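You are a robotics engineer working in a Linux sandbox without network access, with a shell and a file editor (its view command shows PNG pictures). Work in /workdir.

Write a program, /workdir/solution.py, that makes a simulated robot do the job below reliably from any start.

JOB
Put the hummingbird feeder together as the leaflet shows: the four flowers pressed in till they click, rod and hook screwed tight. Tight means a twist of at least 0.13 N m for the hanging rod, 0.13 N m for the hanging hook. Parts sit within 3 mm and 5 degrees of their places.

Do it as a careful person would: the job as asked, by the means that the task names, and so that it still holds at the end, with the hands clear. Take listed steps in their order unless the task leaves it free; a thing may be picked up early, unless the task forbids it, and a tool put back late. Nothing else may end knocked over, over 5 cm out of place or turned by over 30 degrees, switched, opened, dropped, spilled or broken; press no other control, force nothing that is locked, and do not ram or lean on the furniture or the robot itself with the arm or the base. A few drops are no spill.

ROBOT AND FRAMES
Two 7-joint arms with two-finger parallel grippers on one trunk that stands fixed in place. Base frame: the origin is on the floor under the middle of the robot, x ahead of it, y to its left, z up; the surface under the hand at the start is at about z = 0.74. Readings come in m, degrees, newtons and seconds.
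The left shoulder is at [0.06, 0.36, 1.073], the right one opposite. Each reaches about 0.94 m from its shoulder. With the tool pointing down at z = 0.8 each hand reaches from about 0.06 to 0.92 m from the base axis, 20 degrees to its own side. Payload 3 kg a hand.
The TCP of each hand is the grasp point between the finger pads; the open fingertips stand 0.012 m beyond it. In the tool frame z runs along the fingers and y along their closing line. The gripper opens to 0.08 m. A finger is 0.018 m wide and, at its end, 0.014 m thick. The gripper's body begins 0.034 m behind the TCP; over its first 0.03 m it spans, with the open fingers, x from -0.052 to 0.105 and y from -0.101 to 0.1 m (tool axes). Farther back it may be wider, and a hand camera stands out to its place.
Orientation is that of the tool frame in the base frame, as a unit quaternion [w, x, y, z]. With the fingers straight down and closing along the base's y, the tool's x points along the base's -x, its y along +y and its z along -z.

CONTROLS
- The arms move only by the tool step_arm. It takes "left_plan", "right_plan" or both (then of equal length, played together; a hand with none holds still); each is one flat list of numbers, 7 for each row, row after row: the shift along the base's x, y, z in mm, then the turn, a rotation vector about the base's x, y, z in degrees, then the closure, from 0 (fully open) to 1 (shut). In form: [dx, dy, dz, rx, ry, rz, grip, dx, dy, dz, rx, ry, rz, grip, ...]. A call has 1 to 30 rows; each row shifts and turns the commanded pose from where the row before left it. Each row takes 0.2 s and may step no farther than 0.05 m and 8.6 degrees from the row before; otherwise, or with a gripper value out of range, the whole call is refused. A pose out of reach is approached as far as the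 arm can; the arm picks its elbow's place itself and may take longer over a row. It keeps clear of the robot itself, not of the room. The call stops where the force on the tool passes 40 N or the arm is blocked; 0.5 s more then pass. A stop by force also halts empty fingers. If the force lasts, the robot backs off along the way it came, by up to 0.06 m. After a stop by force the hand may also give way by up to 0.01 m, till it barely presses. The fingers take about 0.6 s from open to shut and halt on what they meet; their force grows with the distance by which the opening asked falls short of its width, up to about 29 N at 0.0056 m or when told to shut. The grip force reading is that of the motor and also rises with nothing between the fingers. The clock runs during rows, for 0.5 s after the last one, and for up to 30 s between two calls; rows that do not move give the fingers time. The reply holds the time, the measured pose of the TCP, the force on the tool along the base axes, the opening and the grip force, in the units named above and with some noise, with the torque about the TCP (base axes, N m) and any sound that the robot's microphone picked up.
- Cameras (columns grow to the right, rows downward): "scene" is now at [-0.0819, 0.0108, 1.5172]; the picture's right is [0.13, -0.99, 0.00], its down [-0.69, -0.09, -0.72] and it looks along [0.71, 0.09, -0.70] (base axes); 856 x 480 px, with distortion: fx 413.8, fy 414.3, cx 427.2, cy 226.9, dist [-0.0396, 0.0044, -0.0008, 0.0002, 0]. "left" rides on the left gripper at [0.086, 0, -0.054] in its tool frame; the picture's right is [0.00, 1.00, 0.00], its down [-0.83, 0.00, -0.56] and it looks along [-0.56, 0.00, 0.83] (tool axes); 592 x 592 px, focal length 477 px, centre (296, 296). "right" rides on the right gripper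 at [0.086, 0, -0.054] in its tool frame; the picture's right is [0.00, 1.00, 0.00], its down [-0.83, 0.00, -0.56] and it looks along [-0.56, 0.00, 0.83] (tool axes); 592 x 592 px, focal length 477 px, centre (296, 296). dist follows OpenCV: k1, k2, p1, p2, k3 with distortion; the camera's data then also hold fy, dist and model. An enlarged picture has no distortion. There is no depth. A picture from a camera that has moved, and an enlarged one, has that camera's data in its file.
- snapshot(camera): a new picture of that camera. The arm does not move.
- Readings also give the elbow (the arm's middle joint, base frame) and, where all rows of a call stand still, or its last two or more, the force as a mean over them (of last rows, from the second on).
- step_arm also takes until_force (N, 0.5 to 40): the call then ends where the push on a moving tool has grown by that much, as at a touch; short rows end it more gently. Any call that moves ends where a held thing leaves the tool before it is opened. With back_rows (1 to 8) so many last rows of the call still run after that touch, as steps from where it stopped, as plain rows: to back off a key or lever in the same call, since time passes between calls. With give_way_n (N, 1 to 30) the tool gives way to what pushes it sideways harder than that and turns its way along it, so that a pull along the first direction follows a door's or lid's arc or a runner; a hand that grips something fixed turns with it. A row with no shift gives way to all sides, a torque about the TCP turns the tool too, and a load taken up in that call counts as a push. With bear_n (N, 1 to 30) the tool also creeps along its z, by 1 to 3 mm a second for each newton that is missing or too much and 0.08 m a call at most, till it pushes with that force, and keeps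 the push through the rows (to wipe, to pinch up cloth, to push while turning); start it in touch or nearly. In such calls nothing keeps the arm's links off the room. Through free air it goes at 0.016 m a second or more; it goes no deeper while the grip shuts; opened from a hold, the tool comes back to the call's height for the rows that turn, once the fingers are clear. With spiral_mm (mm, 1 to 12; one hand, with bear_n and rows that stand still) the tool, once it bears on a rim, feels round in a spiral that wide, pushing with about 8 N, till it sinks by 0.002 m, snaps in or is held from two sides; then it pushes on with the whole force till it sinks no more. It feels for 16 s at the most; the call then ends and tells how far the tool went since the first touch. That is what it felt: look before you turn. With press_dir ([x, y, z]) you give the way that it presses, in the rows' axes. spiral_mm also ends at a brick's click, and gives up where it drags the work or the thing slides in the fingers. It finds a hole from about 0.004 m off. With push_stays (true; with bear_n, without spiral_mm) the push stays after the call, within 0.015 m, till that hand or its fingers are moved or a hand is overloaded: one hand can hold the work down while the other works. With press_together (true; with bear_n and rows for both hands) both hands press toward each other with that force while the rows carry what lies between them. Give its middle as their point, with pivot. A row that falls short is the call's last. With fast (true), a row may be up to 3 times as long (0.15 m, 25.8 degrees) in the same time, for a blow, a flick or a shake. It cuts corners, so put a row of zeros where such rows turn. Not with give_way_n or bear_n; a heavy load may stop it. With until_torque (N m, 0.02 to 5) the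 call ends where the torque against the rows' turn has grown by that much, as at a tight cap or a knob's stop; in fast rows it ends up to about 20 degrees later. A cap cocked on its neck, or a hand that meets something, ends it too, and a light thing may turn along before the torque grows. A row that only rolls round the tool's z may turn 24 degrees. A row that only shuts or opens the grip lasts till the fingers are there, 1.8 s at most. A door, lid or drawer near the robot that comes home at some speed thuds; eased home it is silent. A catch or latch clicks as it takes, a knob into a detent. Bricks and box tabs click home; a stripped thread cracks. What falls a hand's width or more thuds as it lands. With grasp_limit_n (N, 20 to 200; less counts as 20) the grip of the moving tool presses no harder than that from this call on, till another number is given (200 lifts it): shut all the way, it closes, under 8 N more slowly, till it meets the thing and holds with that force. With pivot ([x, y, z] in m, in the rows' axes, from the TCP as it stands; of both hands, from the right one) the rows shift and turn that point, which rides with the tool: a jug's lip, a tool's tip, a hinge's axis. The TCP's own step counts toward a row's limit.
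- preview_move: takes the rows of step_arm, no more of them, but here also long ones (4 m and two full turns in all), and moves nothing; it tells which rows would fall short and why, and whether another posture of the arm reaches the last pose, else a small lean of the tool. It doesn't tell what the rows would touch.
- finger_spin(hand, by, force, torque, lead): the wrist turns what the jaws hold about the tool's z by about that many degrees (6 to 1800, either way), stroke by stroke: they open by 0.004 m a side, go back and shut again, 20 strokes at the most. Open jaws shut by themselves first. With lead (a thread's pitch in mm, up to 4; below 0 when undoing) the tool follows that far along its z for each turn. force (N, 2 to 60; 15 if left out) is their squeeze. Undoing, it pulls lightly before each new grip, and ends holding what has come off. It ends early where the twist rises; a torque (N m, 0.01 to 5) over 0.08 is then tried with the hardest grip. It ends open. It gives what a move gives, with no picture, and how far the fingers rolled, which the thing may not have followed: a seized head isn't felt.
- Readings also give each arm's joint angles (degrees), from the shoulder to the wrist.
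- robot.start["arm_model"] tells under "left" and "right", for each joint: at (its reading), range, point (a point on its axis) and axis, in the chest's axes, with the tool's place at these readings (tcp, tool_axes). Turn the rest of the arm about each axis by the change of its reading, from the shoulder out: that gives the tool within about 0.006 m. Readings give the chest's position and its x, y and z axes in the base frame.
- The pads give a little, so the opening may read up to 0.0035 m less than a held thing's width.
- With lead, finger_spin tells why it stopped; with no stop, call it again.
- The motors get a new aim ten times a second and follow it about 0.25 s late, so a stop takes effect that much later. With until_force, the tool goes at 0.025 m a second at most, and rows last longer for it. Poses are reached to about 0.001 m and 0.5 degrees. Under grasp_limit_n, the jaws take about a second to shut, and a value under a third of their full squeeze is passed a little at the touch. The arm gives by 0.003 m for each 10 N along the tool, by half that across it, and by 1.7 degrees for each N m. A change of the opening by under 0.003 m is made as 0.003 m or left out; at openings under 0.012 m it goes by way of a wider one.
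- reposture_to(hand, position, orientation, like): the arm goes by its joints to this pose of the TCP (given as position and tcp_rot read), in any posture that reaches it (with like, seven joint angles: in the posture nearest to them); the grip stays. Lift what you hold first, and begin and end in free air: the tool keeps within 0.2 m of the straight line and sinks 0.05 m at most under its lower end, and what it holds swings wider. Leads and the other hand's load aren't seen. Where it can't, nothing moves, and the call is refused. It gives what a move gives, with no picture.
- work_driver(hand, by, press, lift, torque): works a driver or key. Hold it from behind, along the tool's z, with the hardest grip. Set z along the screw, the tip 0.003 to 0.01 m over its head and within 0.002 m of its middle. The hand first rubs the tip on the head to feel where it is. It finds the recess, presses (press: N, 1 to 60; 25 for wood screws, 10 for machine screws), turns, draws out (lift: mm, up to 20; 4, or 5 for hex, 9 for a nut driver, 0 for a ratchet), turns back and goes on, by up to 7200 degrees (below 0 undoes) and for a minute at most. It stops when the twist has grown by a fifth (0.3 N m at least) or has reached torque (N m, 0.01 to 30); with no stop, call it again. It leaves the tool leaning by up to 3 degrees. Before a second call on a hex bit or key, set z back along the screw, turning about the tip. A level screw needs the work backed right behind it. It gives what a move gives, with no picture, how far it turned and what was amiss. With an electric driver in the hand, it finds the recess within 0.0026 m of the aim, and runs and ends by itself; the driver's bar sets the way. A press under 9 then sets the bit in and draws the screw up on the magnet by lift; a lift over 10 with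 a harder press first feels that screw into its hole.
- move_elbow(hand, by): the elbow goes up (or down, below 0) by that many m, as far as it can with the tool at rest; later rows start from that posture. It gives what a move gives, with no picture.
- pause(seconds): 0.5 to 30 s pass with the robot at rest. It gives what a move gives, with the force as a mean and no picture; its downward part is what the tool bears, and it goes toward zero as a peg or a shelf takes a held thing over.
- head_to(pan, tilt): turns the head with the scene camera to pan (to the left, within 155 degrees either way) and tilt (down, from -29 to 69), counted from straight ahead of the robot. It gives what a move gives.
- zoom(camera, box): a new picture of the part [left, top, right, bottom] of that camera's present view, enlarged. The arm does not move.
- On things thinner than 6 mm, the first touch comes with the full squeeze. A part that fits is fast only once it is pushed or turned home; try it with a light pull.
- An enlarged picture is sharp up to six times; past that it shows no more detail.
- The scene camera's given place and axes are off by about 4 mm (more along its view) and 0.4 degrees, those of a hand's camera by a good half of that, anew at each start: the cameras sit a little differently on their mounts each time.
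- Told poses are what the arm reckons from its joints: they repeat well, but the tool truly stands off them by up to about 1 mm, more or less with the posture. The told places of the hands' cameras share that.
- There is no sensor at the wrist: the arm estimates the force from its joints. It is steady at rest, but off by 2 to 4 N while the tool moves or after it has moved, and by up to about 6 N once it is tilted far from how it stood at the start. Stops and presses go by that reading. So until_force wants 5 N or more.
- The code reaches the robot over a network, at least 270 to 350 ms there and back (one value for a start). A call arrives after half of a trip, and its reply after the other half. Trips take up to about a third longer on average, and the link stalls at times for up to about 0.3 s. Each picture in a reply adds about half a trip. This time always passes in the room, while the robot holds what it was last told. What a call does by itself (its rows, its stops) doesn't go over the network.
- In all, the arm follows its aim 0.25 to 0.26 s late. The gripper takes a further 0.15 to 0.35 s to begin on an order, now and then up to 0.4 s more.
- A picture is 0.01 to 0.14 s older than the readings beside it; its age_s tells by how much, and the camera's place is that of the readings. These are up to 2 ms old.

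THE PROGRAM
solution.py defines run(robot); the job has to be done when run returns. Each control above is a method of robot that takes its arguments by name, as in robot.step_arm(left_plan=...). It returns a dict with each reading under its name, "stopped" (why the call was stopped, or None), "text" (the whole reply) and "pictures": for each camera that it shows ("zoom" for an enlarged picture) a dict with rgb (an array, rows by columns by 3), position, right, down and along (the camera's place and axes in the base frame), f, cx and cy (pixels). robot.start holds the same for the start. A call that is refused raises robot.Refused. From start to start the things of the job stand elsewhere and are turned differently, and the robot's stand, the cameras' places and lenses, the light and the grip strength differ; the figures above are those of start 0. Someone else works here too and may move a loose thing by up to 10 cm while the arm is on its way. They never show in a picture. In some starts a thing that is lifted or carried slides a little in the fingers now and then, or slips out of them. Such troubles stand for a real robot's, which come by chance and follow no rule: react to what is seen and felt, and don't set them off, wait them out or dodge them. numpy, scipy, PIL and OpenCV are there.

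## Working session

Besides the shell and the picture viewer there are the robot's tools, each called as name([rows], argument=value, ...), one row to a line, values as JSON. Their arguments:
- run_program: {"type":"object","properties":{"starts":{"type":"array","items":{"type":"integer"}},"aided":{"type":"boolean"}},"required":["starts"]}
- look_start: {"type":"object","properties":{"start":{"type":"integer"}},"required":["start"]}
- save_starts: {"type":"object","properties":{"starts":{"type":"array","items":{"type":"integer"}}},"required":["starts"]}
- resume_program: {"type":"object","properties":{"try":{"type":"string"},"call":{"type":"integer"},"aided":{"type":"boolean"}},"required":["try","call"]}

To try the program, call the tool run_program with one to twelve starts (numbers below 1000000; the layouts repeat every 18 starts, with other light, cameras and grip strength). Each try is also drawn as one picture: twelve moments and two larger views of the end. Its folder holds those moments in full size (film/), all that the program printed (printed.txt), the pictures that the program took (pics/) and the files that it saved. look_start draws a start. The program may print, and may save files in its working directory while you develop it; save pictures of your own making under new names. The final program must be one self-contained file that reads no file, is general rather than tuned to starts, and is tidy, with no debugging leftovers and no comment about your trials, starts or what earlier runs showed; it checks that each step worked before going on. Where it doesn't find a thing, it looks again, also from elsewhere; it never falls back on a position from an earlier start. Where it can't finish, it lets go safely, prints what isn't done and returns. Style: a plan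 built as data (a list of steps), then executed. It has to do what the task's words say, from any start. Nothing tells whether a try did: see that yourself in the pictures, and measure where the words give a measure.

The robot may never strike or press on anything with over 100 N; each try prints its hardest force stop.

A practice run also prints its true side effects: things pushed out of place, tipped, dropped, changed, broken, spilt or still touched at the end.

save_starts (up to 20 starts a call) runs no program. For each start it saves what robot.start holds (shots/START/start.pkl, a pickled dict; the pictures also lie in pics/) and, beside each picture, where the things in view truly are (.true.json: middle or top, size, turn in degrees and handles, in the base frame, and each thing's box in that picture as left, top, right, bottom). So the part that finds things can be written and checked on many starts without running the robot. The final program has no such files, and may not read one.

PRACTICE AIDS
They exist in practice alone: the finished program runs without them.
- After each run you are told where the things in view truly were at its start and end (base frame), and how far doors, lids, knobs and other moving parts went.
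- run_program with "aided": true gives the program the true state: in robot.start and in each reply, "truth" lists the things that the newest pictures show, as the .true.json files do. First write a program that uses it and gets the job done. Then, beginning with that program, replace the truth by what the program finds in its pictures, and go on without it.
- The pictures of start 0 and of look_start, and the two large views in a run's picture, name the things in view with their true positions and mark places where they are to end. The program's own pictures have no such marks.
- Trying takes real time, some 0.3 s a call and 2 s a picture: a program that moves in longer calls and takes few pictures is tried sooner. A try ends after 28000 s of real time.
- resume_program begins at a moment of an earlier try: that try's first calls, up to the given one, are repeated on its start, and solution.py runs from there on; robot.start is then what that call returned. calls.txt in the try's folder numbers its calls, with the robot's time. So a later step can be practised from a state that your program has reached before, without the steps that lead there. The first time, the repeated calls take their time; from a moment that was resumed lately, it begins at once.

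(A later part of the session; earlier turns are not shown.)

View /tmp/m.png

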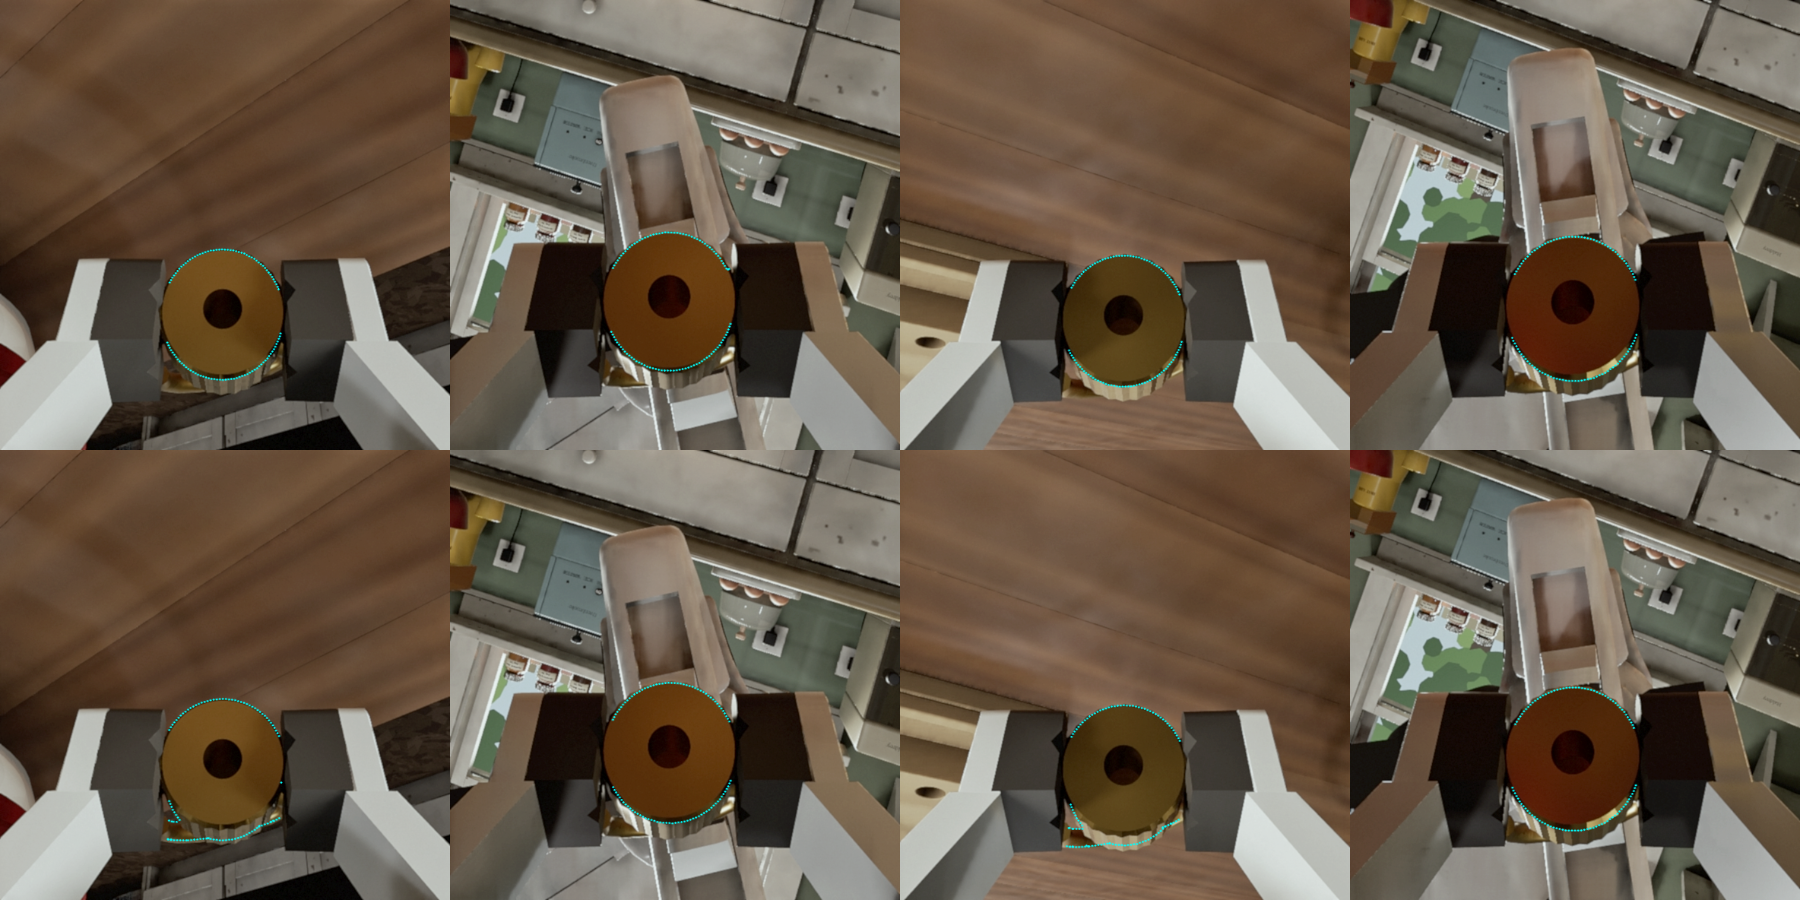

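```bash
cd /workdir; seg(){ echo "--- $1"; awk -F'[][ ]+' -v a=$2 -v b=$3 '$2>=a && $2<=b' runs/041_start$1/log.txt | grep -v "overlook\|find_feeder\|park\|TRUTH" | cut -c1-170; }; seg 18 448 508 | grep -v "add "; seg 20 104 114;  seg 20 146 155; seg 20 186 193; seg 21 168 176; seg 23 340 347; seg 27 400 446 | grep -v "add "
```

```text
--- 18
[ 449  769.7] ## Done: screw the rod on
[ 449  769.7] ===== 7 slip the ant moat onto the rod
[ 449  769.7]   meeting left moat -> None
[ 449  769.7]   meeting right moat -> None
[ 449  769.7]   meeting left moat -> None
[ 449  769.7]   meeting left moat -> None
[ 449  769.7]   meeting right moat -> None
[ 449  769.7]   meeting right moat -> None
[ 449  769.7]  pickup  -> left shift hold1 cost 12.0 [844.1, 66.1, 863.1] t59.5 h-25
[ 453  777.8]  travel left -> [822.2, 48.6, 910.6] t37 az169 q[37, 54, -17, 70, -28, 40, 44]
[ 454  777.8]  sight left moat 0.03 moved(tool) [-5.8, -0.4, -2.9] 0.8deg [847.5, 63.9, 868.1] t58.7 h-25
[ 454  777.8] ## slip the ant moat onto the rod: the moat is not where it should be
[ 454  777.8] recover 
[ 454  777.8] survey 
[ 457  784.4]   travel left -> [471.4, 283.0, 1115.3] t0 az130 q[8, -24, 2, 137, 1, 67, -40]
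[ 458  787.3]   travel right -> [471.4, -24.5, 1115.2] t0 az-130 q[28, -5, 11, 117, 1, 67, -12]
[ 465  794.9]   travel right -> [601.2, -251.7, 1114.9] t0 az-130 q[14, -1, -3, 113, 0, 68, -39]
[ 466  797.3]   travel left -> [601.6, 53.0, 1114.6] t0 az130 q[22, 12, 8, 97, -2, 72, -19]
[ 472  797.3]  pickup  -> right mount hold0 cost 1.7 [858.9, -126.0, 740.1] t0.2 h-127
[ 474  807.4]  travel right -> [845.3, -135.9, 808.5] t20 az-142 q[11, 61, 6, 68, 6, 33, -29]
[ 475  807.4]  sight right moat 0.95 moved(tool) [-0.1, 1.8, 0.2] 0.3deg [857.9, -124.5, 739.9] t0.4 h-127
[ 479  814.7]  take moat -> 48.6
[ 481  817.3]  sight right moat 0.79 moved(tool) [0.1, 0.1, 0.7] 0.2deg [857.7, -123.1, 788.7] t0.6 h-121
[ 482  820.7]    travel left -> [449.7, 449.9, 1020.1] t0 az-180 q[-9, -22, -4, 150, -2, 52, -11]
[ 484  825.7]  travel right -> [562.4, 127.7, 956.1] t20 az-37 q[27, 37, 17, 84, 10, 65, -107]
[ 484  825.7]  lookout right -> cost 2.9
[ 485  829.3]  travel left -> [613.9, 327.7, 1064.7] t18 az75 q[-1, 5, -1, 114, 19, 69, -115]
[ 487  829.3]  compare moat 0.87 0.66 part [562.2, 128.0, 933.7] t0.4 h-15 by [0.3, 0.0, -0.3] base [561.1, 129.1, 790.8] t0.1 h179 by [-0.8, 1.3, -0.2]
[ 491  837.7]    ~ step_arm right {'until_force': 6} stopped in row 4 (right hand): force F [-0.5, -1.5, 1.8] at [561.2, 128.3, 907.6]
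[ 491  837.7] insert  -> load [560.8, 128.7, 885.6] t0.1 h-14 seat [560.6, 129.5, 884.9] t0.0 h-14
[ 491  837.7] leave right moat
[ 494  840.9]  sight right moat 0.93 moved(tool) [0.5, 0.3, -1.6] 0.8deg [561.3, 128.4, 886.3] t0.8 h-14
[ 496  843.3] ## Done: slip the ant moat onto the rod
[ 496  843.3] ===== 8 screw the hook on
[ 496  843.3]  pickup  -> right shift hold5 cost 12.4 [718.0, -86.0, 759.1] t91.0 h161
[ 500  852.6]  travel right -> [733.4, -40.0, 817.6] t13 az-89 q[27, 50, -1, 84, -15, 39, -54]
[ 501  852.6]  sight right hook 0.95 moved(tool) [-1.8, 0.8, 0.6] 0.2deg [717.3, -84.3, 758.3] t91.1 h161
[ 505  859.8]  take hook -> 5.1
[ 507  862.5]  sight right hook 0.81 moved(tool) [-4.3, 2.2, -0.9] 9.6deg [709.7, -77.9, 807.0] t89.8 h151
[ 507  862.5]  put_down right
[ 507  862.5] ## screw the hook on: there is no place to put the hook down
[ 507  862.5] recover 
[ 508  865.0]  put_down right
[ 508  865.0] ##   there is no place to put the hook down
[ 508  865.0] recover 
--- 20
[ 105  168.9]  take flower -> 14.4
[ 107  171.6]  sight left flower 0.96 moved(tool) [-1.1, 0.4, 0.8] 4.0deg [646.9, 77.5, 791.9] t41.1 h-162
[ 110  178.5]  travel left -> [609.2, 202.1, 823.3] t37 az103 q[25, 38, -2, 101, -27, 69, -36]
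[ 110  178.5]  lookout left -> cost 8.1
[ 111  180.5]    travel right -> [450.2, -450.0, 1020.0] t0 az180 q[-9, -22, -4, 150, -2, 52, -11]
[ 111  180.5] ## press in flower 2: there is no free way for the right arm
[ 111  180.5] recover 
[ 112  182.5]  put_down left
--- 20
[ 149  228.8]  add flower -> [558.4, -139.3, 740.0] t0.2 h134
[ 149  228.8]  pickup  -> left mount hold0 cost 1.7 [558.4, -139.3, 740.0] t0.2 h134
[ 151  238.9]    travel right -> [450.2, -449.6, 1019.7] t0 az-180 q[-9, -22, -4, 150, -2, 52, -12]
[ 152  241.1]  travel left -> [553.8, -146.6, 817.5] t10 az59 q[44, 48, 5, 84, -17, 52, -63]
[ 153  241.1]  sight left flower 0.05 moved(tool) [-0.2, -0.3, -0.1] 0.2deg [558.1, -139.3, 740.1] t0.3 h134
[ 153  241.1] ## press in flower 2: the flower is not where it should be
[ 153  241.1] recover 
[ 153  241.1] survey 
[ 155  246.9]   travel left -> [471.3, 344.0, 1114.6] t0 az130 q[2, -26, 0, 138, 0, 67, -48]
--- 20
[ 189  289.9]  take flower -> 14.8
[ 191  292.6]  sight right flower 0.97 moved(tool) [-0.4, -0.2, 0.4] 0.8deg [637.8, -177.4, 790.1] t0.7 h-46
[ 192  296.9]    travel left -> [450.8, 449.8, 1020.4] t0 az180 q[-10, -22, -3, 150, -2, 52, -12]
[ 193  300.1]    travel right -> [450.0, -450.4, 1019.9] t0 az-180 q[-8, -22, -5, 150, -2, 53, -11]
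[ 193  300.1] ## press in flower 2: there is no free way for the right arm
[ 193  300.1] recover 
--- 21
[ 168  279.9]  travel left -> [701.7, -93.8, 812.9] t36 az174 q[50, 56, -16, 80, -35, 29, 69]
[ 169  279.9]  sight left flower 0.78 moved(tool) [0.2, -0.7, 1.3] 2.0deg [716.8, -83.5, 749.3] t43.2 h69
[ 173  287.2]  take flower -> 14.6
[ 175  289.8]  sight left flower 0.92 moved(tool) [-0.2, -0.1, -0.7] 0.8deg [716.8, -83.8, 799.8] t42.7 h69
[ 175  289.8]  put_down left
[ 175  289.8]     travel right -> [449.9, -450.0, 1020.0] t0 az180 q[-9, -22, -4, 150, -2, 52, -12]
[ 175  289.8] ## press in flower 4: there is no free way for the left arm
[ 175  289.8] recover 
[ 176  292.4]  put_down left
--- 23
[ 343  570.7]  take moat -> 48.6
[ 345  573.3]  sight right moat 0.85 moved(tool) [-0.3, 0.1, 0.8] 1.4deg [848.1, -19.8, 789.6] t1.0 h0
[ 345  573.3]    travel left -> [450.1, 449.8, 1020.0] t0 az180 q[-10, -22, -3, 150, -2, 52, -12]
[ 346  578.5]    travel right -> [450.1, -450.2, 1020.0] t0 az-180 q[-10, -22, -3, 150, -1, 52, -12]
[ 346  578.5] ## slip the ant moat onto the rod: there is no free way for the right arm
[ 346  578.5] recover 
[ 347  580.1]  put_down right
--- 27
[ 402  685.1]   meeting left hook -> cost 1.3
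[ 402  685.1]   meeting right hook -> cost 1.6
[ 402  685.1]  pickup  -> left pass hold1 cost 5.5 [561.1, -20.1, 753.2] t100.0 h65
[ 404  695.4]  travel left -> [578.4, -27.3, 807.0] t10 az154 q[30, 42, 6, 95, -2, 52, 11]
[ 405  695.4]  sight left hook 0.67 moved(tool) [-1.6, -0.1, 0.9] 0.4deg [562.4, -20.8, 752.2] t100.4 h65
[ 408  701.4]  take hook -> 20.6
[ 409  703.2]    ~ step_arm left {} stopped in row 5 (left hand): the held thing left the tool F [0.2, 1.2, 1.2] at [571.2, -25.2, 790.9]
[ 409  703.2] ## screw the hook on: the hook slipped out of the left hand
[ 409  703.2] recover 
[ 409  703.2] survey 
[ 412  709.3]   travel left -> [471.0, 311.4, 1114.8] t0 az130 q[6, -25, 1, 138, 0, 67, -44]
[ 413  711.8]   travel right -> [471.7, 3.0, 1114.9] t0 az-130 q[24, -2, 17, 114, 1, 68, -9]
[ 420  721.2]   travel right -> [601.5, -252.3, 1114.9] t0 az-130 q[9, -1, 2, 113, 0, 68, -39]
[ 421  723.6]   travel left -> [601.2, 52.8, 1114.6] t0 az130 q[22, 12, 8, 97, -2, 71, -19]
[ 423  723.6]   meeting left hook -> cost 1.3
[ 423  723.6]  pickup  -> left pass hold2 cost 5.7 [559.7, -20.4, 753.4] t101.2 h66
[ 425  731.2]  travel left -> [561.6, -28.3, 808.7] t6 az154 q[37, 37, 2, 106, -10, 40, 20]
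[ 426  731.2]  sight left hook 0.62 moved(tool) [-2.1, 0.2, 0.6] 0.6deg [561.6, -21.1, 752.4] t100.6 h66
[ 430  738.6]  take hook -> 20.6
[ 432  741.3]  sight left hook 0.86 moved(tool) [1.0, 0.4, -0.1] 1.1deg [561.0, -20.8, 803.0] t101.5 h67
[ 432  741.3]  hand_over left
[ 432  741.3]   meeting left hook -> cost 1.4
[ 434  748.3]   travel left -> [645.1, -146.9, 906.0] t74 az145 q[4, 56, 37, 84, 66, 46, -97]
[ 436  753.1]   travel right -> [685.3, -200.9, 979.5] t40 az167 q[0, 37, 7, 81, 28, 88, 19]
[ 437  753.1]   sight left hook 0.84 moved(tool) [-1.4, 0.2, 0.3] 0.5deg [642.9, -151.2, 901.2] t39.4 h-13
[ 438  753.1]   sight right hook 0.84 moved(tool) [1.5, 1.2, 0.8] 0.3deg [642.0, -149.5, 901.7] t39.2 h-12
[ 442  761.3]   take hook -> 3.5
[ 444  764.4] ## screw the hook on: there is no free way for the left arm
[ 444  764.4] recover 
[ 445  766.3]  put_down right
[ 445  766.3] ##   there is no free way for the left arm
[ 445  766.3] recover 
[ 446  768.2]  put_down right
```

```bash
cd /workdir; ls dev; wc -l dev/p*.py; cat dev/mk.sh; cat dev/p1*.py
```

```text
M.pkl
M2.pkl
ML.pkl
bad.py
bak1
bak2
bak3
base.py
col.pkl
dimfit.py
dims.py
dims2.py
dims3.py
dv.py
e1.py
e2.py
e3.py
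e4.py
e_common.py
feat.py
kin.py
mk.sh
mont.py
mounts.pkl
old
p1_basics.py
p2_shapes.py
p3_vision.py
p4_arm.py
p5_hand.py
p6_scene.py
p7_planner.py
p8_builder.py
rect.py
sub.py
t.py
t2.py
t3.py
t_hook.py
t_plan.py
t_survey.py
world0.pkl
world1.pkl
world10.pkl
world11.pkl
world12.pkl
world13.pkl
world14.pkl
world15.pkl
world16.pkl
world17.pkl
world2.pkl
world3.pkl
world4.pkl
world5.pkl
world6.pkl
world7.pkl
world8.pkl
world9.pkl
x1.py
x10.py
x11.py
x12.py
x13.py
x14.py
x15.py
x2.py
x3.py
x4.py
x5.py
x6.py
x7.py
x8.py
x9.py
x_common.py
x_log.py
  114 dev/p1_basics.py
  137 dev/p2_shapes.py
  374 dev/p3_vision.py
  130 dev/p4_arm.py
  178 dev/p5_hand.py
  118 dev/p6_scene.py
  205 dev/p7_planner.py
  531 dev/p8_builder.py
 1787 total
#!/bin/bash
# mk.sh [extra python line]: solution.py with logging;  mk.sh final: the plain program
cd /workdir
if [ "$1" = final ]; then cat dev/p[1-8]_*.py | sed -e :a -e '/^\n*$/{$d;N;ba' -e '}' > solution.py
else cat dev/p[1-8]_*.py dev/x_log.py > solution.py; echo "$1" >> solution.py; fi
python3 -m py_compile solution.py
"""Assembles the hummingbird feeder: dish, cover, four flowers, rod, ant moat, hook."""
import copy
from collections import Counter, namedtuple
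from functools import cached_property

import cv2
import numpy as np
from scipy import ndimage
from scipy.spatial import ConvexHull
from scipy.spatial.distance import cdist
from scipy.spatial.transform import Rotation as Rot

MM = 0.001
TABLE = 0.74
HANDS = ("left", "right")
X, Y, UP = np.eye(3)
DOWN = np.diag([-1., 1., -1.])


class Trouble(Exception):
    """A step did not work out."""


class Refusal(Trouble):
    """The robot did not accept a call."""


# ---------------------------------------------------------------- poses

def unit(v):
    return v / (np.linalg.norm(v, axis=-1, keepdims=True) + 1e-12)


def norm(v):
    return np.linalg.norm(v, axis=-1)


def turn(axis, degrees):
    return Rot.from_rotvec(np.multiply.outer(np.radians(degrees), axis)).as_matrix()


def angle(a, b):
    return np.degrees(np.arccos(np.clip(np.sum(unit(a) * unit(b), -1), -1, 1)))


def heading(v):
    return np.degrees(np.arctan2(v[..., 1], v[..., 0]))


def wrapped(degrees, period=360):
    return (degrees + period / 2) % period - period / 2


def swing(a, b):
    """The shortest turn that brings direction a onto b."""
    axis = np.cross(a, b)
    return turn(unit(axis if norm(axis) > 1e-9 else np.cross(a, [.6, .8, .01])), angle(a, b))


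def pose(p=(0, 0, 0), R=np.eye(3)):
    p, R = np.asarray(p, float), np.asarray(R, float)
    T = np.zeros(np.broadcast_shapes(p.shape[:-1], R.shape[:-2]) + (4, 4))
    T[..., :3, :3], T[..., :3, 3], T[..., 3, 3] = R, p, 1
    return T


def place(T):
    return T[..., :3, 3]


def axes(T):
    return T[..., :3, :3]


def axis(T):
    return T[..., :3, 2]


def inverse(T):
    return np.linalg.inv(T)


def carry(T, points):
    """Points given in the frame T, in the frame that T is given in."""
    points = np.asarray(points, float)
    if points.ndim == 1:
        return axes(T) @ points + place(T)
    return points @ np.swapaxes(axes(T), -1, -2) + place(T)[..., None, :]


def shifted(T, by):
    return pose(place(T) + by, axes(T))


def turned(T, R, about):
    return pose(about + (R @ (place(T) - about)[..., None])[..., 0], R @ axes(T))


def upright(T):
    return pose(place(T), swing(axis(T), UP) @ axes(T))


def difference(a, b):
    """The shift (m) and the turn (rotation vector, degrees) from pose a to pose b."""
    return place(b) - place(a), Rot.from_matrix(axes(b) @ np.swapaxes(axes(a), -1, -2)).as_rotvec(degrees=True)


def skew(v):
    v = np.asarray(v, float)
    k = np.zeros(v.shape[:-1] + (3, 3))
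    k[..., 0, 1], k[..., 0, 2], k[..., 1, 2] = -v[..., 2], v[..., 1], -v[..., 0]
    return k - np.swapaxes(k, -1, -2)
```

```bash
cd /workdir; cat dev/p2*.py dev/p3*.py
```

```text
# ---------------------------------------------------------------- the parts, in mm, each standing on its own z axis

def circle(radius, z, centre=(0, 0), n=32):
    a = np.linspace(0, 2 * np.pi, n, endpoint=False)
    return np.c_[centre[0] + radius * np.cos(a), centre[1] + radius * np.sin(a), np.full(n, float(z))]


def lathe(*profile, centre=(0, 0), n=32):
    """A convex body of revolution from (radius, height) pairs."""
    return np.vstack([circle(r, z, centre, n) for r, z in profile])


def block(x, y, z):
    return np.array([(a, b, c) for a in x for b in y for c in z], float)


def wire(path, radius):
    """Convex pieces of a round wire along a path."""
    path = np.asarray(path, float)
    along = unit(np.gradient(path, axis=0))
    rings = [p + circle(radius, 0, n=10) @ swing(UP, t).T for p, t in zip(path, along)]
    return [np.vstack(pair) for pair in zip(rings, rings[1:])]


def around(points, count):
    return [np.asarray(points, float) @ turn(UP, a).T for a in np.arange(count) * 360 / count]


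def hole(radius, z, centre=(0, 0), feature="dark"):
    """The rim of a hole as a mark: points, outward directions, the way they face, feature."""
    return circle(radius, z, centre, 40), circle(1, 0, n=40), UP, feature


def line(start, end, outward, feature):
    return np.linspace(start, end, 24), np.tile(outward, (24, 1)), None, feature


def skin(piece, density):
    """Points strewn over the surface of a convex piece, `density` to the square metre."""
    faces = piece[ConvexHull(piece).simplices]
    areas = norm(np.cross(faces[:, 1] - faces[:, 0], faces[:, 2] - faces[:, 0])) / 2
    chance = np.random.default_rng(0)
    picked = chance.choice(len(faces), int(areas.sum() * density) + 1, p=areas / areas.sum())
    return np.einsum("nk,nkj->nj", chance.dirichlet((1, 1, 1), len(picked)), faces[picked])


def thinned(points, spacing):
    return points[np.unique(np.round(points / spacing), axis=0, return_index=True)[1]]


class Shape:
    """Convex pieces that make up the outline, plus marks: further edges at which a feature drops.

    `repeat` is the turn about its axis after which it looks the same (0: any); `outline` is the feature
    that drops at its outline, if that is not its colour.
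    """

    def __init__(self, name, colour, repeat, pieces, marks=(), outline=None):
        self.name, self.colour, self.repeat, self.outline = name, colour, repeat, outline or colour
        self.pieces = [np.asarray(p, float) * MM for p in pieces]
        self.marks = [(points * MM, *rest) for points, *rest in marks]
        self.corners = np.vstack(self.pieces or [mark[0] for mark in self.marks])
        self.height = self.corners[:, 2].max()
        self.middle = UP * self.height / 2
        self.radius = norm(self.corners - self.middle).max()

    @cached_property
    def cloud(self):
        return thinned(np.vstack([self.corners, *(skin(piece, 1e6) for piece in self.pieces)]), 2 * MM)

    @cached_property
    def sparse(self):
        return thinned(self.cloud, 8 * MM)


def flower_shape():
    petal = np.vstack([circle(7.9, 12.8, (8.7, 0), 20), circle(2, 11, (6, 0), 8)])
    return Shape("flower", "yellow", 60, [lathe((8, 8.7), (8, 21.7), (6.7, 23)),
                                          lathe((3.55, 0), (4.4, 1.5), (4.4, 8.7)), *around(petal, 6)], [hole(3, 23)])


def rod_shape():
    return Shape("rod", "yellow", 0, [lathe((10.85, 0), (10.85, 2.7), (6.4, 5.6)), lathe((6.4, 5.6), (6.4, 14.5), (2.7, 19)),
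                                      lathe((2.7, 19), (2.7, 127.8), (2, 129)),
                                      lathe((9.3, 75.9), (10.3, 76.9), (10.3, 93.1), (9.3, 94.1))], outline="brass")


def hook_shape():
    a = np.radians(np.linspace(-49, 172, 11))
    loop = np.c_[15 * np.cos(a), 0 * a, 43 + 15 * np.sin(a)]
    path = [(0, 0, 18), (0, 0, 24), *loop, (loop[-1, 0], 0, 40.4)]
    nut = lathe((9.9, 0), (10.9, 1), (10.9, 13), (9.9, 14), (2.5, 18))
    return Shape("hook", "yellow", 360, [nut, *wire(path, 2)], outline="brass")


def moat_shape():
    return Shape("moat", "red", 0, [lathe((21.2, 0), (23.65, 2.15), (25.15, 21), n=48), lathe((6.5, 0), (6.5, 24))],
                 [hole(3.5, 24), hole(22.85, 21)])


def cover_shape():
    perch = circle(93, 17, n=48)
    spokes = around(wire([(74, 0, 7.1), (93, 0, 17)], 1.8)[0] @ turn(UP, 45).T, 4)
    return Shape("cover", "red", 90, [lathe((78, 0), (78, 7.5), (14.5, 14), n=64), lathe((14.5, 12), (14.5, 23), (13.5, 24)),
                                      *wire(np.vstack([perch, perch[:1]]), 2.45), *spokes],
                 [hole(4.55, 10.1, port, "dull") for port in PORTS])


def dish_shape():
    return Shape("dish", "pale", 0, [lathe((57.5, 0), (66.2, 5.1), (73.1, 19.5), (74.1, 34), n=64),
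                                     lathe((6.75, 0), (6.75, 52), (4.75, 54)),
                                     lathe((2.9, 54), (2.9, 64))])


def board_shape():
    rims = [*around(block((-110, 110), (75, 80), (0, 14)), 2), *around(block((105, 110), (-80, 80), (0, 14)), 2)]
    pins = [lathe((2.3, 8), (2.3, top), centre=(x, 32), n=8) for x, top in ((-62, 26), (0, 20), (68, 20))]
    return Shape("board", "wood", 360, [block((-110, 110), (-80, 80), (0, 8)), *rims, block((-100, 100), (-50, -26), (8, 21)), *pins],
                 [hole(4.8, 21, (x, -38)) for x in (-75, -25, 25, 75)])


def pads_shape(opening):
    marks = []
    for side in (-1, 1):
        def at(x, y, z):
            return x, side * (opening / MM / 2 + y), z
        marks += [line(at(7.5, 2, 10.5), at(7.5, 8, 10.5), UP, "pad"), line(at(-9, 2, -5.1), at(-9, 6, -5.1), -X, "pad"),
                  line(at(8.6, 9.3, -4), at(8.6, 9.3, 8), side * Y, "dark"),
                  line(at(7, 8.25, -5.1), at(-7, 8.25, -5.1), side * Y, "dark")]
    return Shape("pads", None, 360, [], marks)


PORTS = around((52, 0, 1.9), 4)
FLOWER, ROD, HOOK, MOAT = flower_shape(), rod_shape(), hook_shape(), moat_shape()
COVER, DISH, BOARD = cover_shape(), dish_shape(), board_shape()


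# ---------------------------------------------------------------- pictures and model fitting

TABLE_HUE = np.array([1.37, 1, 0.75])


class View:
    """A picture, the pose of its camera (right, down, along) and what screens things from it."""

    def __init__(self, picture, camera, screens=(), balance=1.):
        self.camera, self.screens = camera, list(screens)
        self.rgb, self.f = picture["rgb"] * np.float32(balance), picture["f"]
        self.centre = np.array([picture["cx"], picture["cy"]]) - 0.5
        self.size = np.array(self.rgb.shape[1::-1])
        self.features, self.nearest, self.cell = {}, None, 1

    @property
    def eye(self):
        return place(self.camera)

    def moved(self, shift):
        view = copy.copy(self)
        view.camera = shifted(self.camera, shift)
        return view

    def depth(self, points):
        return (points - self.eye) @ axis(self.camera)

    def project(self, points):
        local = (points - self.eye) @ axes(self.camera)
        return self.centre + self.f * local[..., :2] / np.maximum(local[..., 2:], 0.01)

    def inside(self, uv, margin=2):
        return np.all((uv >= margin) & (uv <= self.size - 1 - margin), -1)

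    def among(self, things, colour, point):
        """This view with other things in it: they screen what lies behind them, and blur outlines of their own colour."""
        view = copy.copy(self)
        view.cell = max(2., 2.5 * MM * self.f / max(self.depth(point), 0.03))
        view.nearest = np.full((2, *np.int32(self.size // view.cell + 1)), 9., np.float32)
        for thing in things:
            points = thing.cloud
            uv = self.project(points)
            keep = self.inside(uv, 0)
            cells, depth = tuple(np.int32(uv[keep] // view.cell).T), self.depth(points[keep])
            np.minimum.at(view.nearest[0], cells, depth)
            np.minimum.at(view.nearest[1], cells, depth * (thing.shape.colour != colour))
        return view

    def hidden(self, points, outline=True, behind=9 * MM):
        """Which points lie outside the picture, behind another thing, or behind a box of a gripper."""
        uv = self.project(points)
        hidden = ~self.inside(uv, 3)
        if self.nearest is not None:
            cells = np.int32(np.clip(uv, 0, self.size - 1) // self.cell)
            hidden |= self.nearest[int(outline), cells[:, 0], cells[:, 1]] < self.depth(points) - behind
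        for frame, half in self.screens:
            hidden |= blocked(self.eye, points, frame, half)
        return hidden

    def feature(self, name):
        """A picture in which the named colour is high; about 1 on a part and 0 on the table."""
        if name not in self.features:
            r, g, b = cv2.split(cv2.GaussianBlur(self.rgb, (0, 0), 1.5 if name == "wood" else 0.8))
            if name == "yellow":
                value = (np.minimum(r, g) - b) / np.sqrt(g + b + 30) / 2.5 - 0.8
            elif name == "brass":
                value = np.maximum(self.feature("yellow"), np.log((g + 4) / (b + 4)) / 0.6 - 0.75)
            elif name == "red":
                value = (r - 2 * g + b) / np.sqrt(r + g + 30) / 5 - 0.25
            elif name == "wood":
                value = np.minimum(np.log((g + 6) ** 2 / (r + 6) / (b + 6)) / 0.15 + 0.3, 1.3)
            elif name == "pale":
                value = np.log((b + 10) / (r + 10)) / 0.4 + np.log(b + 10) / 1.5 - 1.6
            elif name == "pad":
                value = np.log(b + 10) - 1.7 * np.log(r + 10)
            elif name == "dull":
                value = -np.log(np.maximum(r - g, 0) + 15)
            else:
                value = -np.log(r + g + b + 15)
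            self.features[name] = value
        return self.features[name]

    def sample(self, picture, uv):
        uv = uv.astype(np.float32)
        return cv2.remap(picture, uv[..., 0], uv[..., 1], cv2.INTER_LINEAR, borderMode=cv2.BORDER_REPLICATE)

    def shows(self, colour, spots):
        """How much of a colour shows at rows of points in space; not a number where they are hidden."""
        values = np.clip(self.sample(self.feature(colour), self.project(spots)), 0, 0.6)
        return np.where(self.hidden(spots.reshape(-1, 3)).reshape(values.shape), np.nan, values)

    def mask(self, colour, grown):
        """Where the picture has that colour, grown by so many pixels."""
        return cv2.dilate(np.uint8(self.feature(colour) > 0.33), disc(grown))


def disc(radius):
    return cv2.getStructuringElement(cv2.MORPH_ELLIPSE, (2 * int(round(radius)) + 1,) * 2)


def blocked(eye, points, frame, half):
    """Which lines of sight pass through a box."""
    start, way = carry(inverse(frame), eye), (points - eye) @ axes(frame)
    way[np.abs(way) < 1e-9] = 1e-9
    a, b = (-half - start) / way, (half - start) / way
    enter, leave = np.minimum(a, b).max(1), np.maximum(a, b).min(1)
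    return (enter < leave) & (enter > 0) & (enter < 1)


def silhouette(shape, T, view):
    """The mask that a shape covers, and the hull of each piece (corners in space, corners in the picture)."""
    mask, hulls = np.zeros(view.size[::-1], np.uint8), []
    for piece in shape.pieces:
        points = carry(T, piece)
        uv = np.clip(view.project(points), -9000, 9000)
        order = cv2.convexHull(uv.astype(np.float32), returnPoints=False)[:, 0]
        cv2.fillConvexPoly(mask, np.round(uv[order] * 16).astype(np.int32), 1, cv2.LINE_8, 4)
        hulls.append((points[order], uv[order]))
    return mask, hulls


def along_loop(points, uv, spacing):
    """Evenly spaced points of a closed convex line, with their outward normals in the picture."""
    steps = np.roll(uv, -1, 0) - uv
    lengths = norm(steps) + 1e-9
    ends = np.cumsum(lengths)
    at = np.arange(spacing / 2, ends[-1], max(spacing, ends[-1] / 600))
    i = np.searchsorted(ends, at)
    share = ((at - ends[i]) / lengths[i] + 1)[:, None]
    normals = unit(steps[i][:, ::-1] * [1, -1])
    normals *= np.sign(np.sum(normals * (uv[i] - uv.mean(0))))
    return points[i] + share * (np.roll(points, -1, 0) - points)[i], normals


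def edges(shape, T, view):
    """The visible edges of a shape as (points, normals, feature)."""
    groups = []
    if shape.pieces:
        mask, hulls = silhouette(shape, T, view)
        spacing = np.clip(np.sqrt(mask.sum()) / 40, 2, 7)
        points, normals = map(np.vstack, zip(*(along_loop(*hull, spacing) for hull in hulls)))
        beyond = np.clip(np.round(view.project(points) + 2 * normals).astype(int), 0, view.size - 1)
        free = mask[beyond[:, 1], beyond[:, 0]] == 0
        groups.append((points[free], normals[free], shape.outline))
    for points, outward, facing, feature in shape.marks:
        points = carry(T, points)
        if facing is None or unit(view.eye - points[0]) @ axes(T) @ facing > 0.3:
            uv = view.project(points)
            normals = unit(np.gradient(uv, axis=0)[:, ::-1] * [1, -1])
            out = view.project(points + outward @ axes(T).T * MM) - uv
            groups.append((points, normals * np.sign(np.sum(normals * out, 1, keepdims=True)), feature))
    for points, normals, feature in groups:
        keep = ~view.hidden(points, feature == shape.outline)
        if keep.any():
            yield points[keep], normals[keep], feature


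def find_edges(view, feature, uv, normals, reach):
    """How far along each normal the feature drops (pixels), and how clearly."""
    step = max(0.7, reach / 10)
    at = np.arange(-14, 15) * step
    values = view.sample(view.feature(feature), uv[:, None] + at[:, None] * normals[:, None])
    if feature in ("yellow", "brass", "red"):
        values = np.tanh(1.5 * (values - 0.4)) / 1.5
    kernel = np.array([.25, .4, .35, 0, -.35, -.4, -.25])
    drop = np.lib.stride_tricks.sliding_window_view(values, 7, axis=1) @ kernel
    at = at[3:-3]
    best = np.argmax((drop * np.exp(-0.5 * (at / (9 * step)) ** 2))[:, 1:-1], 1) + 1
    rows = np.arange(len(uv))
    a, b, c = drop[rows, best - 1], drop[rows, best], drop[rows, best + 1]
    fraction = np.clip((a - c) / (2 * np.minimum(a - 2 * b + c, -1e-6)), -1, 1)
    return at[best] + fraction * step, np.clip((b - 0.06) / 0.2, 0, 1)


def match(shape, T, view, reach):
    """Edge points of the shape, the direction in space that each one measures, its miss (m), its clearness."""
    found = []
    for points, normals, feature in edges(shape, T, view):
        uv, scale = view.project(points), view.depth(points) / view.f
        offset, clear = find_edges(view, feature, uv, normals, reach / scale.mean())
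        slope = np.sum(normals * (uv - view.centre), 1) / view.f
        found.append((points, np.c_[normals, -slope] @ axes(view.camera).T, offset * scale, clear))
    return [np.concatenate(column) for column in zip(*found)]


Fit = namedtuple("Fit", "pose score support views")
FREE = (10, 10, 10, 30, 30, 30)
STANDING = (10, 10, 0.1, 0.1, 0.1, 30)
FINE = (4, 3, 2, 1.5, 1, 0.7, 0.7)
COARSE = (10, 7, 5, 3, 2, 1.5, 1.5)


def fit_together(shapes, starts, view_sets, doubts, reaches=FINE, slack=1.):
    """Refines the poses of shapes on their edges in the same views. A doubt (mm, degrees) ties each to its start.

    Each camera may be off by `slack` (mm); the views come back with that taken out.
    The score is the share of the visible outline that lies on a clear edge; the support is hits less misses.
    """
    poses, own = list(starts), 6 * len(shapes)
    offsets = np.zeros((len(view_sets[0]), 3))
    spread = np.r_[np.ravel(np.multiply(doubts, [MM] * 3 + [np.radians(1)] * 3)),
                   np.repeat(np.broadcast_to(slack, len(offsets)), 3) * MM]
    for reach in np.array(reaches) * MM:
        middles = [carry(T, shape.middle) for shape, T in zip(shapes, poses)]
        back = [np.r_[carry(start, shape.middle) - middle, np.radians(difference(T, start)[1])]
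                for shape, start, T, middle in zip(shapes, starts, poses, middles)]
        H, g, hits = np.diag(spread ** -2), np.r_[np.ravel(back), -offsets.ravel()] / spread ** 2, [[] for _ in shapes]
        for k, i in np.ndindex(len(shapes), len(offsets)):
            view = view_sets[k][i].moved(offsets[i])
            found = match(shapes[k], poses[k], view, reach)
            if not found or len(found[0]) < 20:
                continue
            points, way, miss, clear = found
            pixel = view.depth(middles[k]) / view.f
            weight = clear / (1 + (miss / max(0.35 * reach, pixel)) ** 2) ** 2
            weight *= 40 / max(len(miss), 80) / max(0.15 * MM, 0.15 * reach, pixel) ** 2
            J = np.zeros((len(way), len(g)))
            J[:, 6 * k:6 * k + 6] = np.c_[way, np.cross(points - middles[k], way)]
            J[:, own + 3 * i:own + 3 * i + 3] = -way
            H += J.T @ (J * weight[:, None])
            g += J.T @ (miss * weight)
            hits[k].extend(clear * (np.abs(miss) < max(0.5 * MM, 1.3 * pixel)))
        step = np.linalg.solve(H, g)
        poses = [shifted(turned(T, Rot.from_rotvec(by[3:]).as_matrix(), middle), by[:3])
                 for T, middle, by in zip(poses, middles, step[:own].reshape(-1, 6))]
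        offsets = offsets + step[own:].reshape(-1, 3)
    return [Fit(T, sum(hit) / max(len(hit), 1), 2 * sum(hit) - len(hit) if hit else -np.inf,
                [view.moved(by) for view, by in zip(views, offsets)]) for T, hit, views in zip(poses, hits, view_sets)]


def fit(shape, start, views, doubt=FREE, **options):
    return fit_together([shape], [start], [views], [doubt], **options)[0]


def best_fit(shape, starts, views, *how, **options):
    return max((fit(shape, start, views, *how, **options) for start in starts), key=lambda found: found.support)


# ---------------------------------------------------------------- finding parts whose place is not known

def grid(*spans):
    return np.stack(np.meshgrid(*spans, indexing="ij"), -1)


def flat_guesses(shape, views, centre, floor):
    """Poses of a big part that stands at a known height, from where its outline parts its colour from the rest."""
    step, plate = 3 * MM, shape.pieces[0]
    level = floor + plate[np.argmax(norm(plate[:, :2]) + 0.01 * plate[:, 2]), 2]
    spots = grid(np.arange(0.38, 1.05, step), centre[1] + np.arange(-0.42, 0.42, step), [level])[:, :, 0]
    picture = np.zeros(spots.shape[:2], np.float32)
    for view in views:
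        values = view.sample(view.feature(shape.colour), view.project(spots))
        seen = ~view.hidden(spots.reshape(-1, 3)).reshape(values.shape)
        picture += seen * np.clip(values - np.median(values[seen]), 0, 1)
    best = (-np.inf, None, None)
    for yaw in np.arange(0, 180 if shape is BOARD else 1, 3):
        outline = cv2.convexHull(np.int32(np.round((plate @ turn(UP, yaw).T)[:, 1::-1] / step) + 55))
        mask = cv2.fillConvexPoly(np.zeros((111, 111), np.float32), outline, 1)
        inner, outer = mask - cv2.erode(mask, disc(6)), cv2.dilate(mask, disc(4)) - mask
        response = cv2.filter2D(picture, -1, inner / inner.sum() - outer / outer.sum(), borderType=cv2.BORDER_CONSTANT)
        if response.max() > best[0]:
            best = response.max(), spots.reshape(-1, 3)[np.argmax(response)], yaw
    spins = {BOARD: (0, 180), COVER: range(0, 90, 10)}.get(shape, (0,))
    return [pose([*best[1][:2], floor], turn(UP, best[2] + spin)) for spin in spins]


def lumps(colour, views, centre, known):
    """Point sets in space that have the colour in all views and belong to no known thing; tall or big ones first."""
    spots = grid(np.arange(0.44, 0.97, 4 * MM), centre[1] + np.arange(-0.36, 0.36, 4 * MM), np.arange(TABLE + 2 * MM, 0.89, 4 * MM))
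    full = np.ones(spots.shape[:3], bool)
    for view in views:
        mask = view.mask(colour, 2)
        for thing in known:
            if thing.shape.colour == colour:
                mask &= 1 - cv2.dilate(silhouette(thing.shape, thing.pose, view)[0], disc(5))
        uv = np.int32(np.clip(view.project(spots[full]) + 0.5, 0, view.size - 1))
        full[full] = (mask[uv[:, 1], uv[:, 0]] > 0) & view.inside(uv)
    labels = ndimage.label(full, np.ones((3, 3, 3)))[0]
    found = [spots[box][labels[box] == i + 1] for i, box in enumerate(ndimage.find_objects(labels))]
    found = [p for p in found if len(p) > 40 and p[:, 2].min() < TABLE + 0.07 and np.ptp(p, axis=0).max() < 0.19]
    return sorted(found, key=lambda p: (np.ptp(p[:, 2]) < 0.1, p[:, 2].min() > TABLE + 0.02, -len(p)))


def orientations(shape):
    """Orientations that cover all the ways in which a shape may lie."""
    count = 1200 if shape is ROD else 400
    z = np.linspace(1, -1, count)
    ways = turn(UP, np.arange(count) * 137.508) @ turn(Y, np.degrees(np.arccos(z)))
    return (ways[:, None] @ turn(UP, np.arange(0, max(shape.repeat, 1), 30))).reshape(-1, 3, 3)


def loose_guesses(shape, views, point, play=0.0225, count=8):
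    """The poses near a point in which the shape covers most of its colour and least else, and by how much."""
    cell, turns = 2.5 * MM, orientations(shape)
    half, slide = int(shape.radius / cell) + 1, int(play / cell)
    side, span = 2 * half + 1, np.arange(-half - slide, half + slide + 1) * cell
    points = thinned(shape.cloud - shape.middle, 2.2 * MM).astype(np.float32) / cell
    merit, frames, shifts = np.zeros(len(turns)), [], []
    for view in views:
        frame = (swing(axis(view.camera), point - view.eye) @ axes(view.camera))[:, :2]
        spots = point + grid(span, span) @ frame.T
        scale = view.f / view.depth(point)
        mask = cv2.blur(np.float32(view.mask(shape.colour, 1.1 * MM * scale)), (max(1, int(cell * scale)),) * 2)
        evidence = 1.7 * view.sample(mask, view.project(spots)) - 0.7
        evidence[view.hidden(spots.reshape(-1, 3), behind=0.03).reshape(evidence.shape)] = 0
        windows = np.lib.stride_tricks.sliding_window_view(evidence, (side, side)).reshape(-1, side * side)
        cells = np.int32(points @ np.float32(np.swapaxes(turns, 1, 2) @ frame) + half + 0.5)
        covered = np.zeros((len(turns), side * side), np.float32)
        np.put_along_axis(covered, cells[..., 0] * side + cells[..., 1], 1, 1)
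        merits = covered @ windows.T
        merit += merits.max(1)
        frames.append(frame.T)
        shifts.append((np.c_[np.divmod(merits.argmax(1), 2 * slide + 1)] - slide) * cell)
    frames, shifts = np.vstack(frames), np.hstack(shifts)
    offsets = shifts @ np.linalg.pinv(frames).T
    merit *= np.exp(-(norm(offsets @ frames.T - shifts) / (15 * MM)) ** 2)
    picked = []
    for i in np.argsort(-merit)[:300]:
        if len(picked) < count and all(angle(turns[i][:, 2], turns[j][:, 2]) > 15 or shape.repeat
                                       and angle(turns[i][:, 0], turns[j][:, 0]) > 20 for j in picked):
            picked.append(i)
    return merit.max(), [pose(point + offsets[i] - turns[i] @ shape.middle, turns[i]) for i in picked]


def recognise(shapes, views, point):
    """The thing of one of these shapes that lies near the point, or None."""
    guesses = {shape: loose_guesses(shape, views, point) for shape in shapes}
    for shape in sorted(guesses, key=lambda s: -guesses[s][0]):
        rough = [fit(shape, T, views, reaches=(5, 4, 3, 2, 1.5, 1)) for T in guesses[shape][1]]
        starts = [found.pose for found in sorted(rough, key=lambda found: -found.support)[:2]]
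        if shape is FLOWER:
            starts += [starts[0] @ pose(R=turn(UP, 30)), starts[0] @ pose(UP * 25.6 * MM, turn(X, 180))]
        if shape is MOAT:
            starts += [starts[0] @ pose(UP * 22 * MM, turn(X, 180))]
        found = best_fit(shape, starts, views)
        if found.score > 0.55 and in_view(shape, found):
            return Thing(shape, crossing(found, views))


def in_view(shape, found):
    """Whether most of a fitted shape lies within each of the pictures."""
    return all(view.inside(view.project(carry(found.pose, shape.sparse))).mean() > 0.7 for view in found.views)


def crossing(found, views):
    """A fitted pose, moved to where the lines of sight from the unmoved cameras cross."""
    sideways = [-np.linalg.matrix_power(skew(unit(place(found.pose) - view.eye)), 2) for view in views]
    misses = [part @ (view.eye - moved.eye) for part, view, moved in zip(sideways, views, found.views)]
    return shifted(found.pose, np.linalg.solve(sum(sideways), sum(misses)))


def near_edge(picture):
    """The x of the table's near edge: where its lit top begins in the scene camera's picture."""
    xs = np.arange(0.36, 0.6, 2 * MM)
    spots = grid(xs, np.linspace(-0.15, 0.35, 60), [TABLE])[:, :, 0]
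    local = (spots - picture["position"]) @ np.transpose([picture[way] for way in ("right", "down", "along")])
    uv = np.float32(picture["f"] * local[..., :2] / local[..., 2:] + [picture["cx"], picture["cy"]])
    red = np.log(cv2.remap(np.float32(picture["rgb"][..., 0]), uv[..., 0], uv[..., 1], cv2.INTER_LINEAR) + 10)
    return xs[np.argmax(np.median(red[3:] - red[:-3], 1)) + 2]


class Thing:
    def __init__(self, shape, T):
        self.shape, self.pose = shape, T

    @property
    def cloud(self):
        return carry(self.pose, self.shape.cloud)

    @property
    def middle(self):
        return carry(self.pose, self.shape.middle)
```

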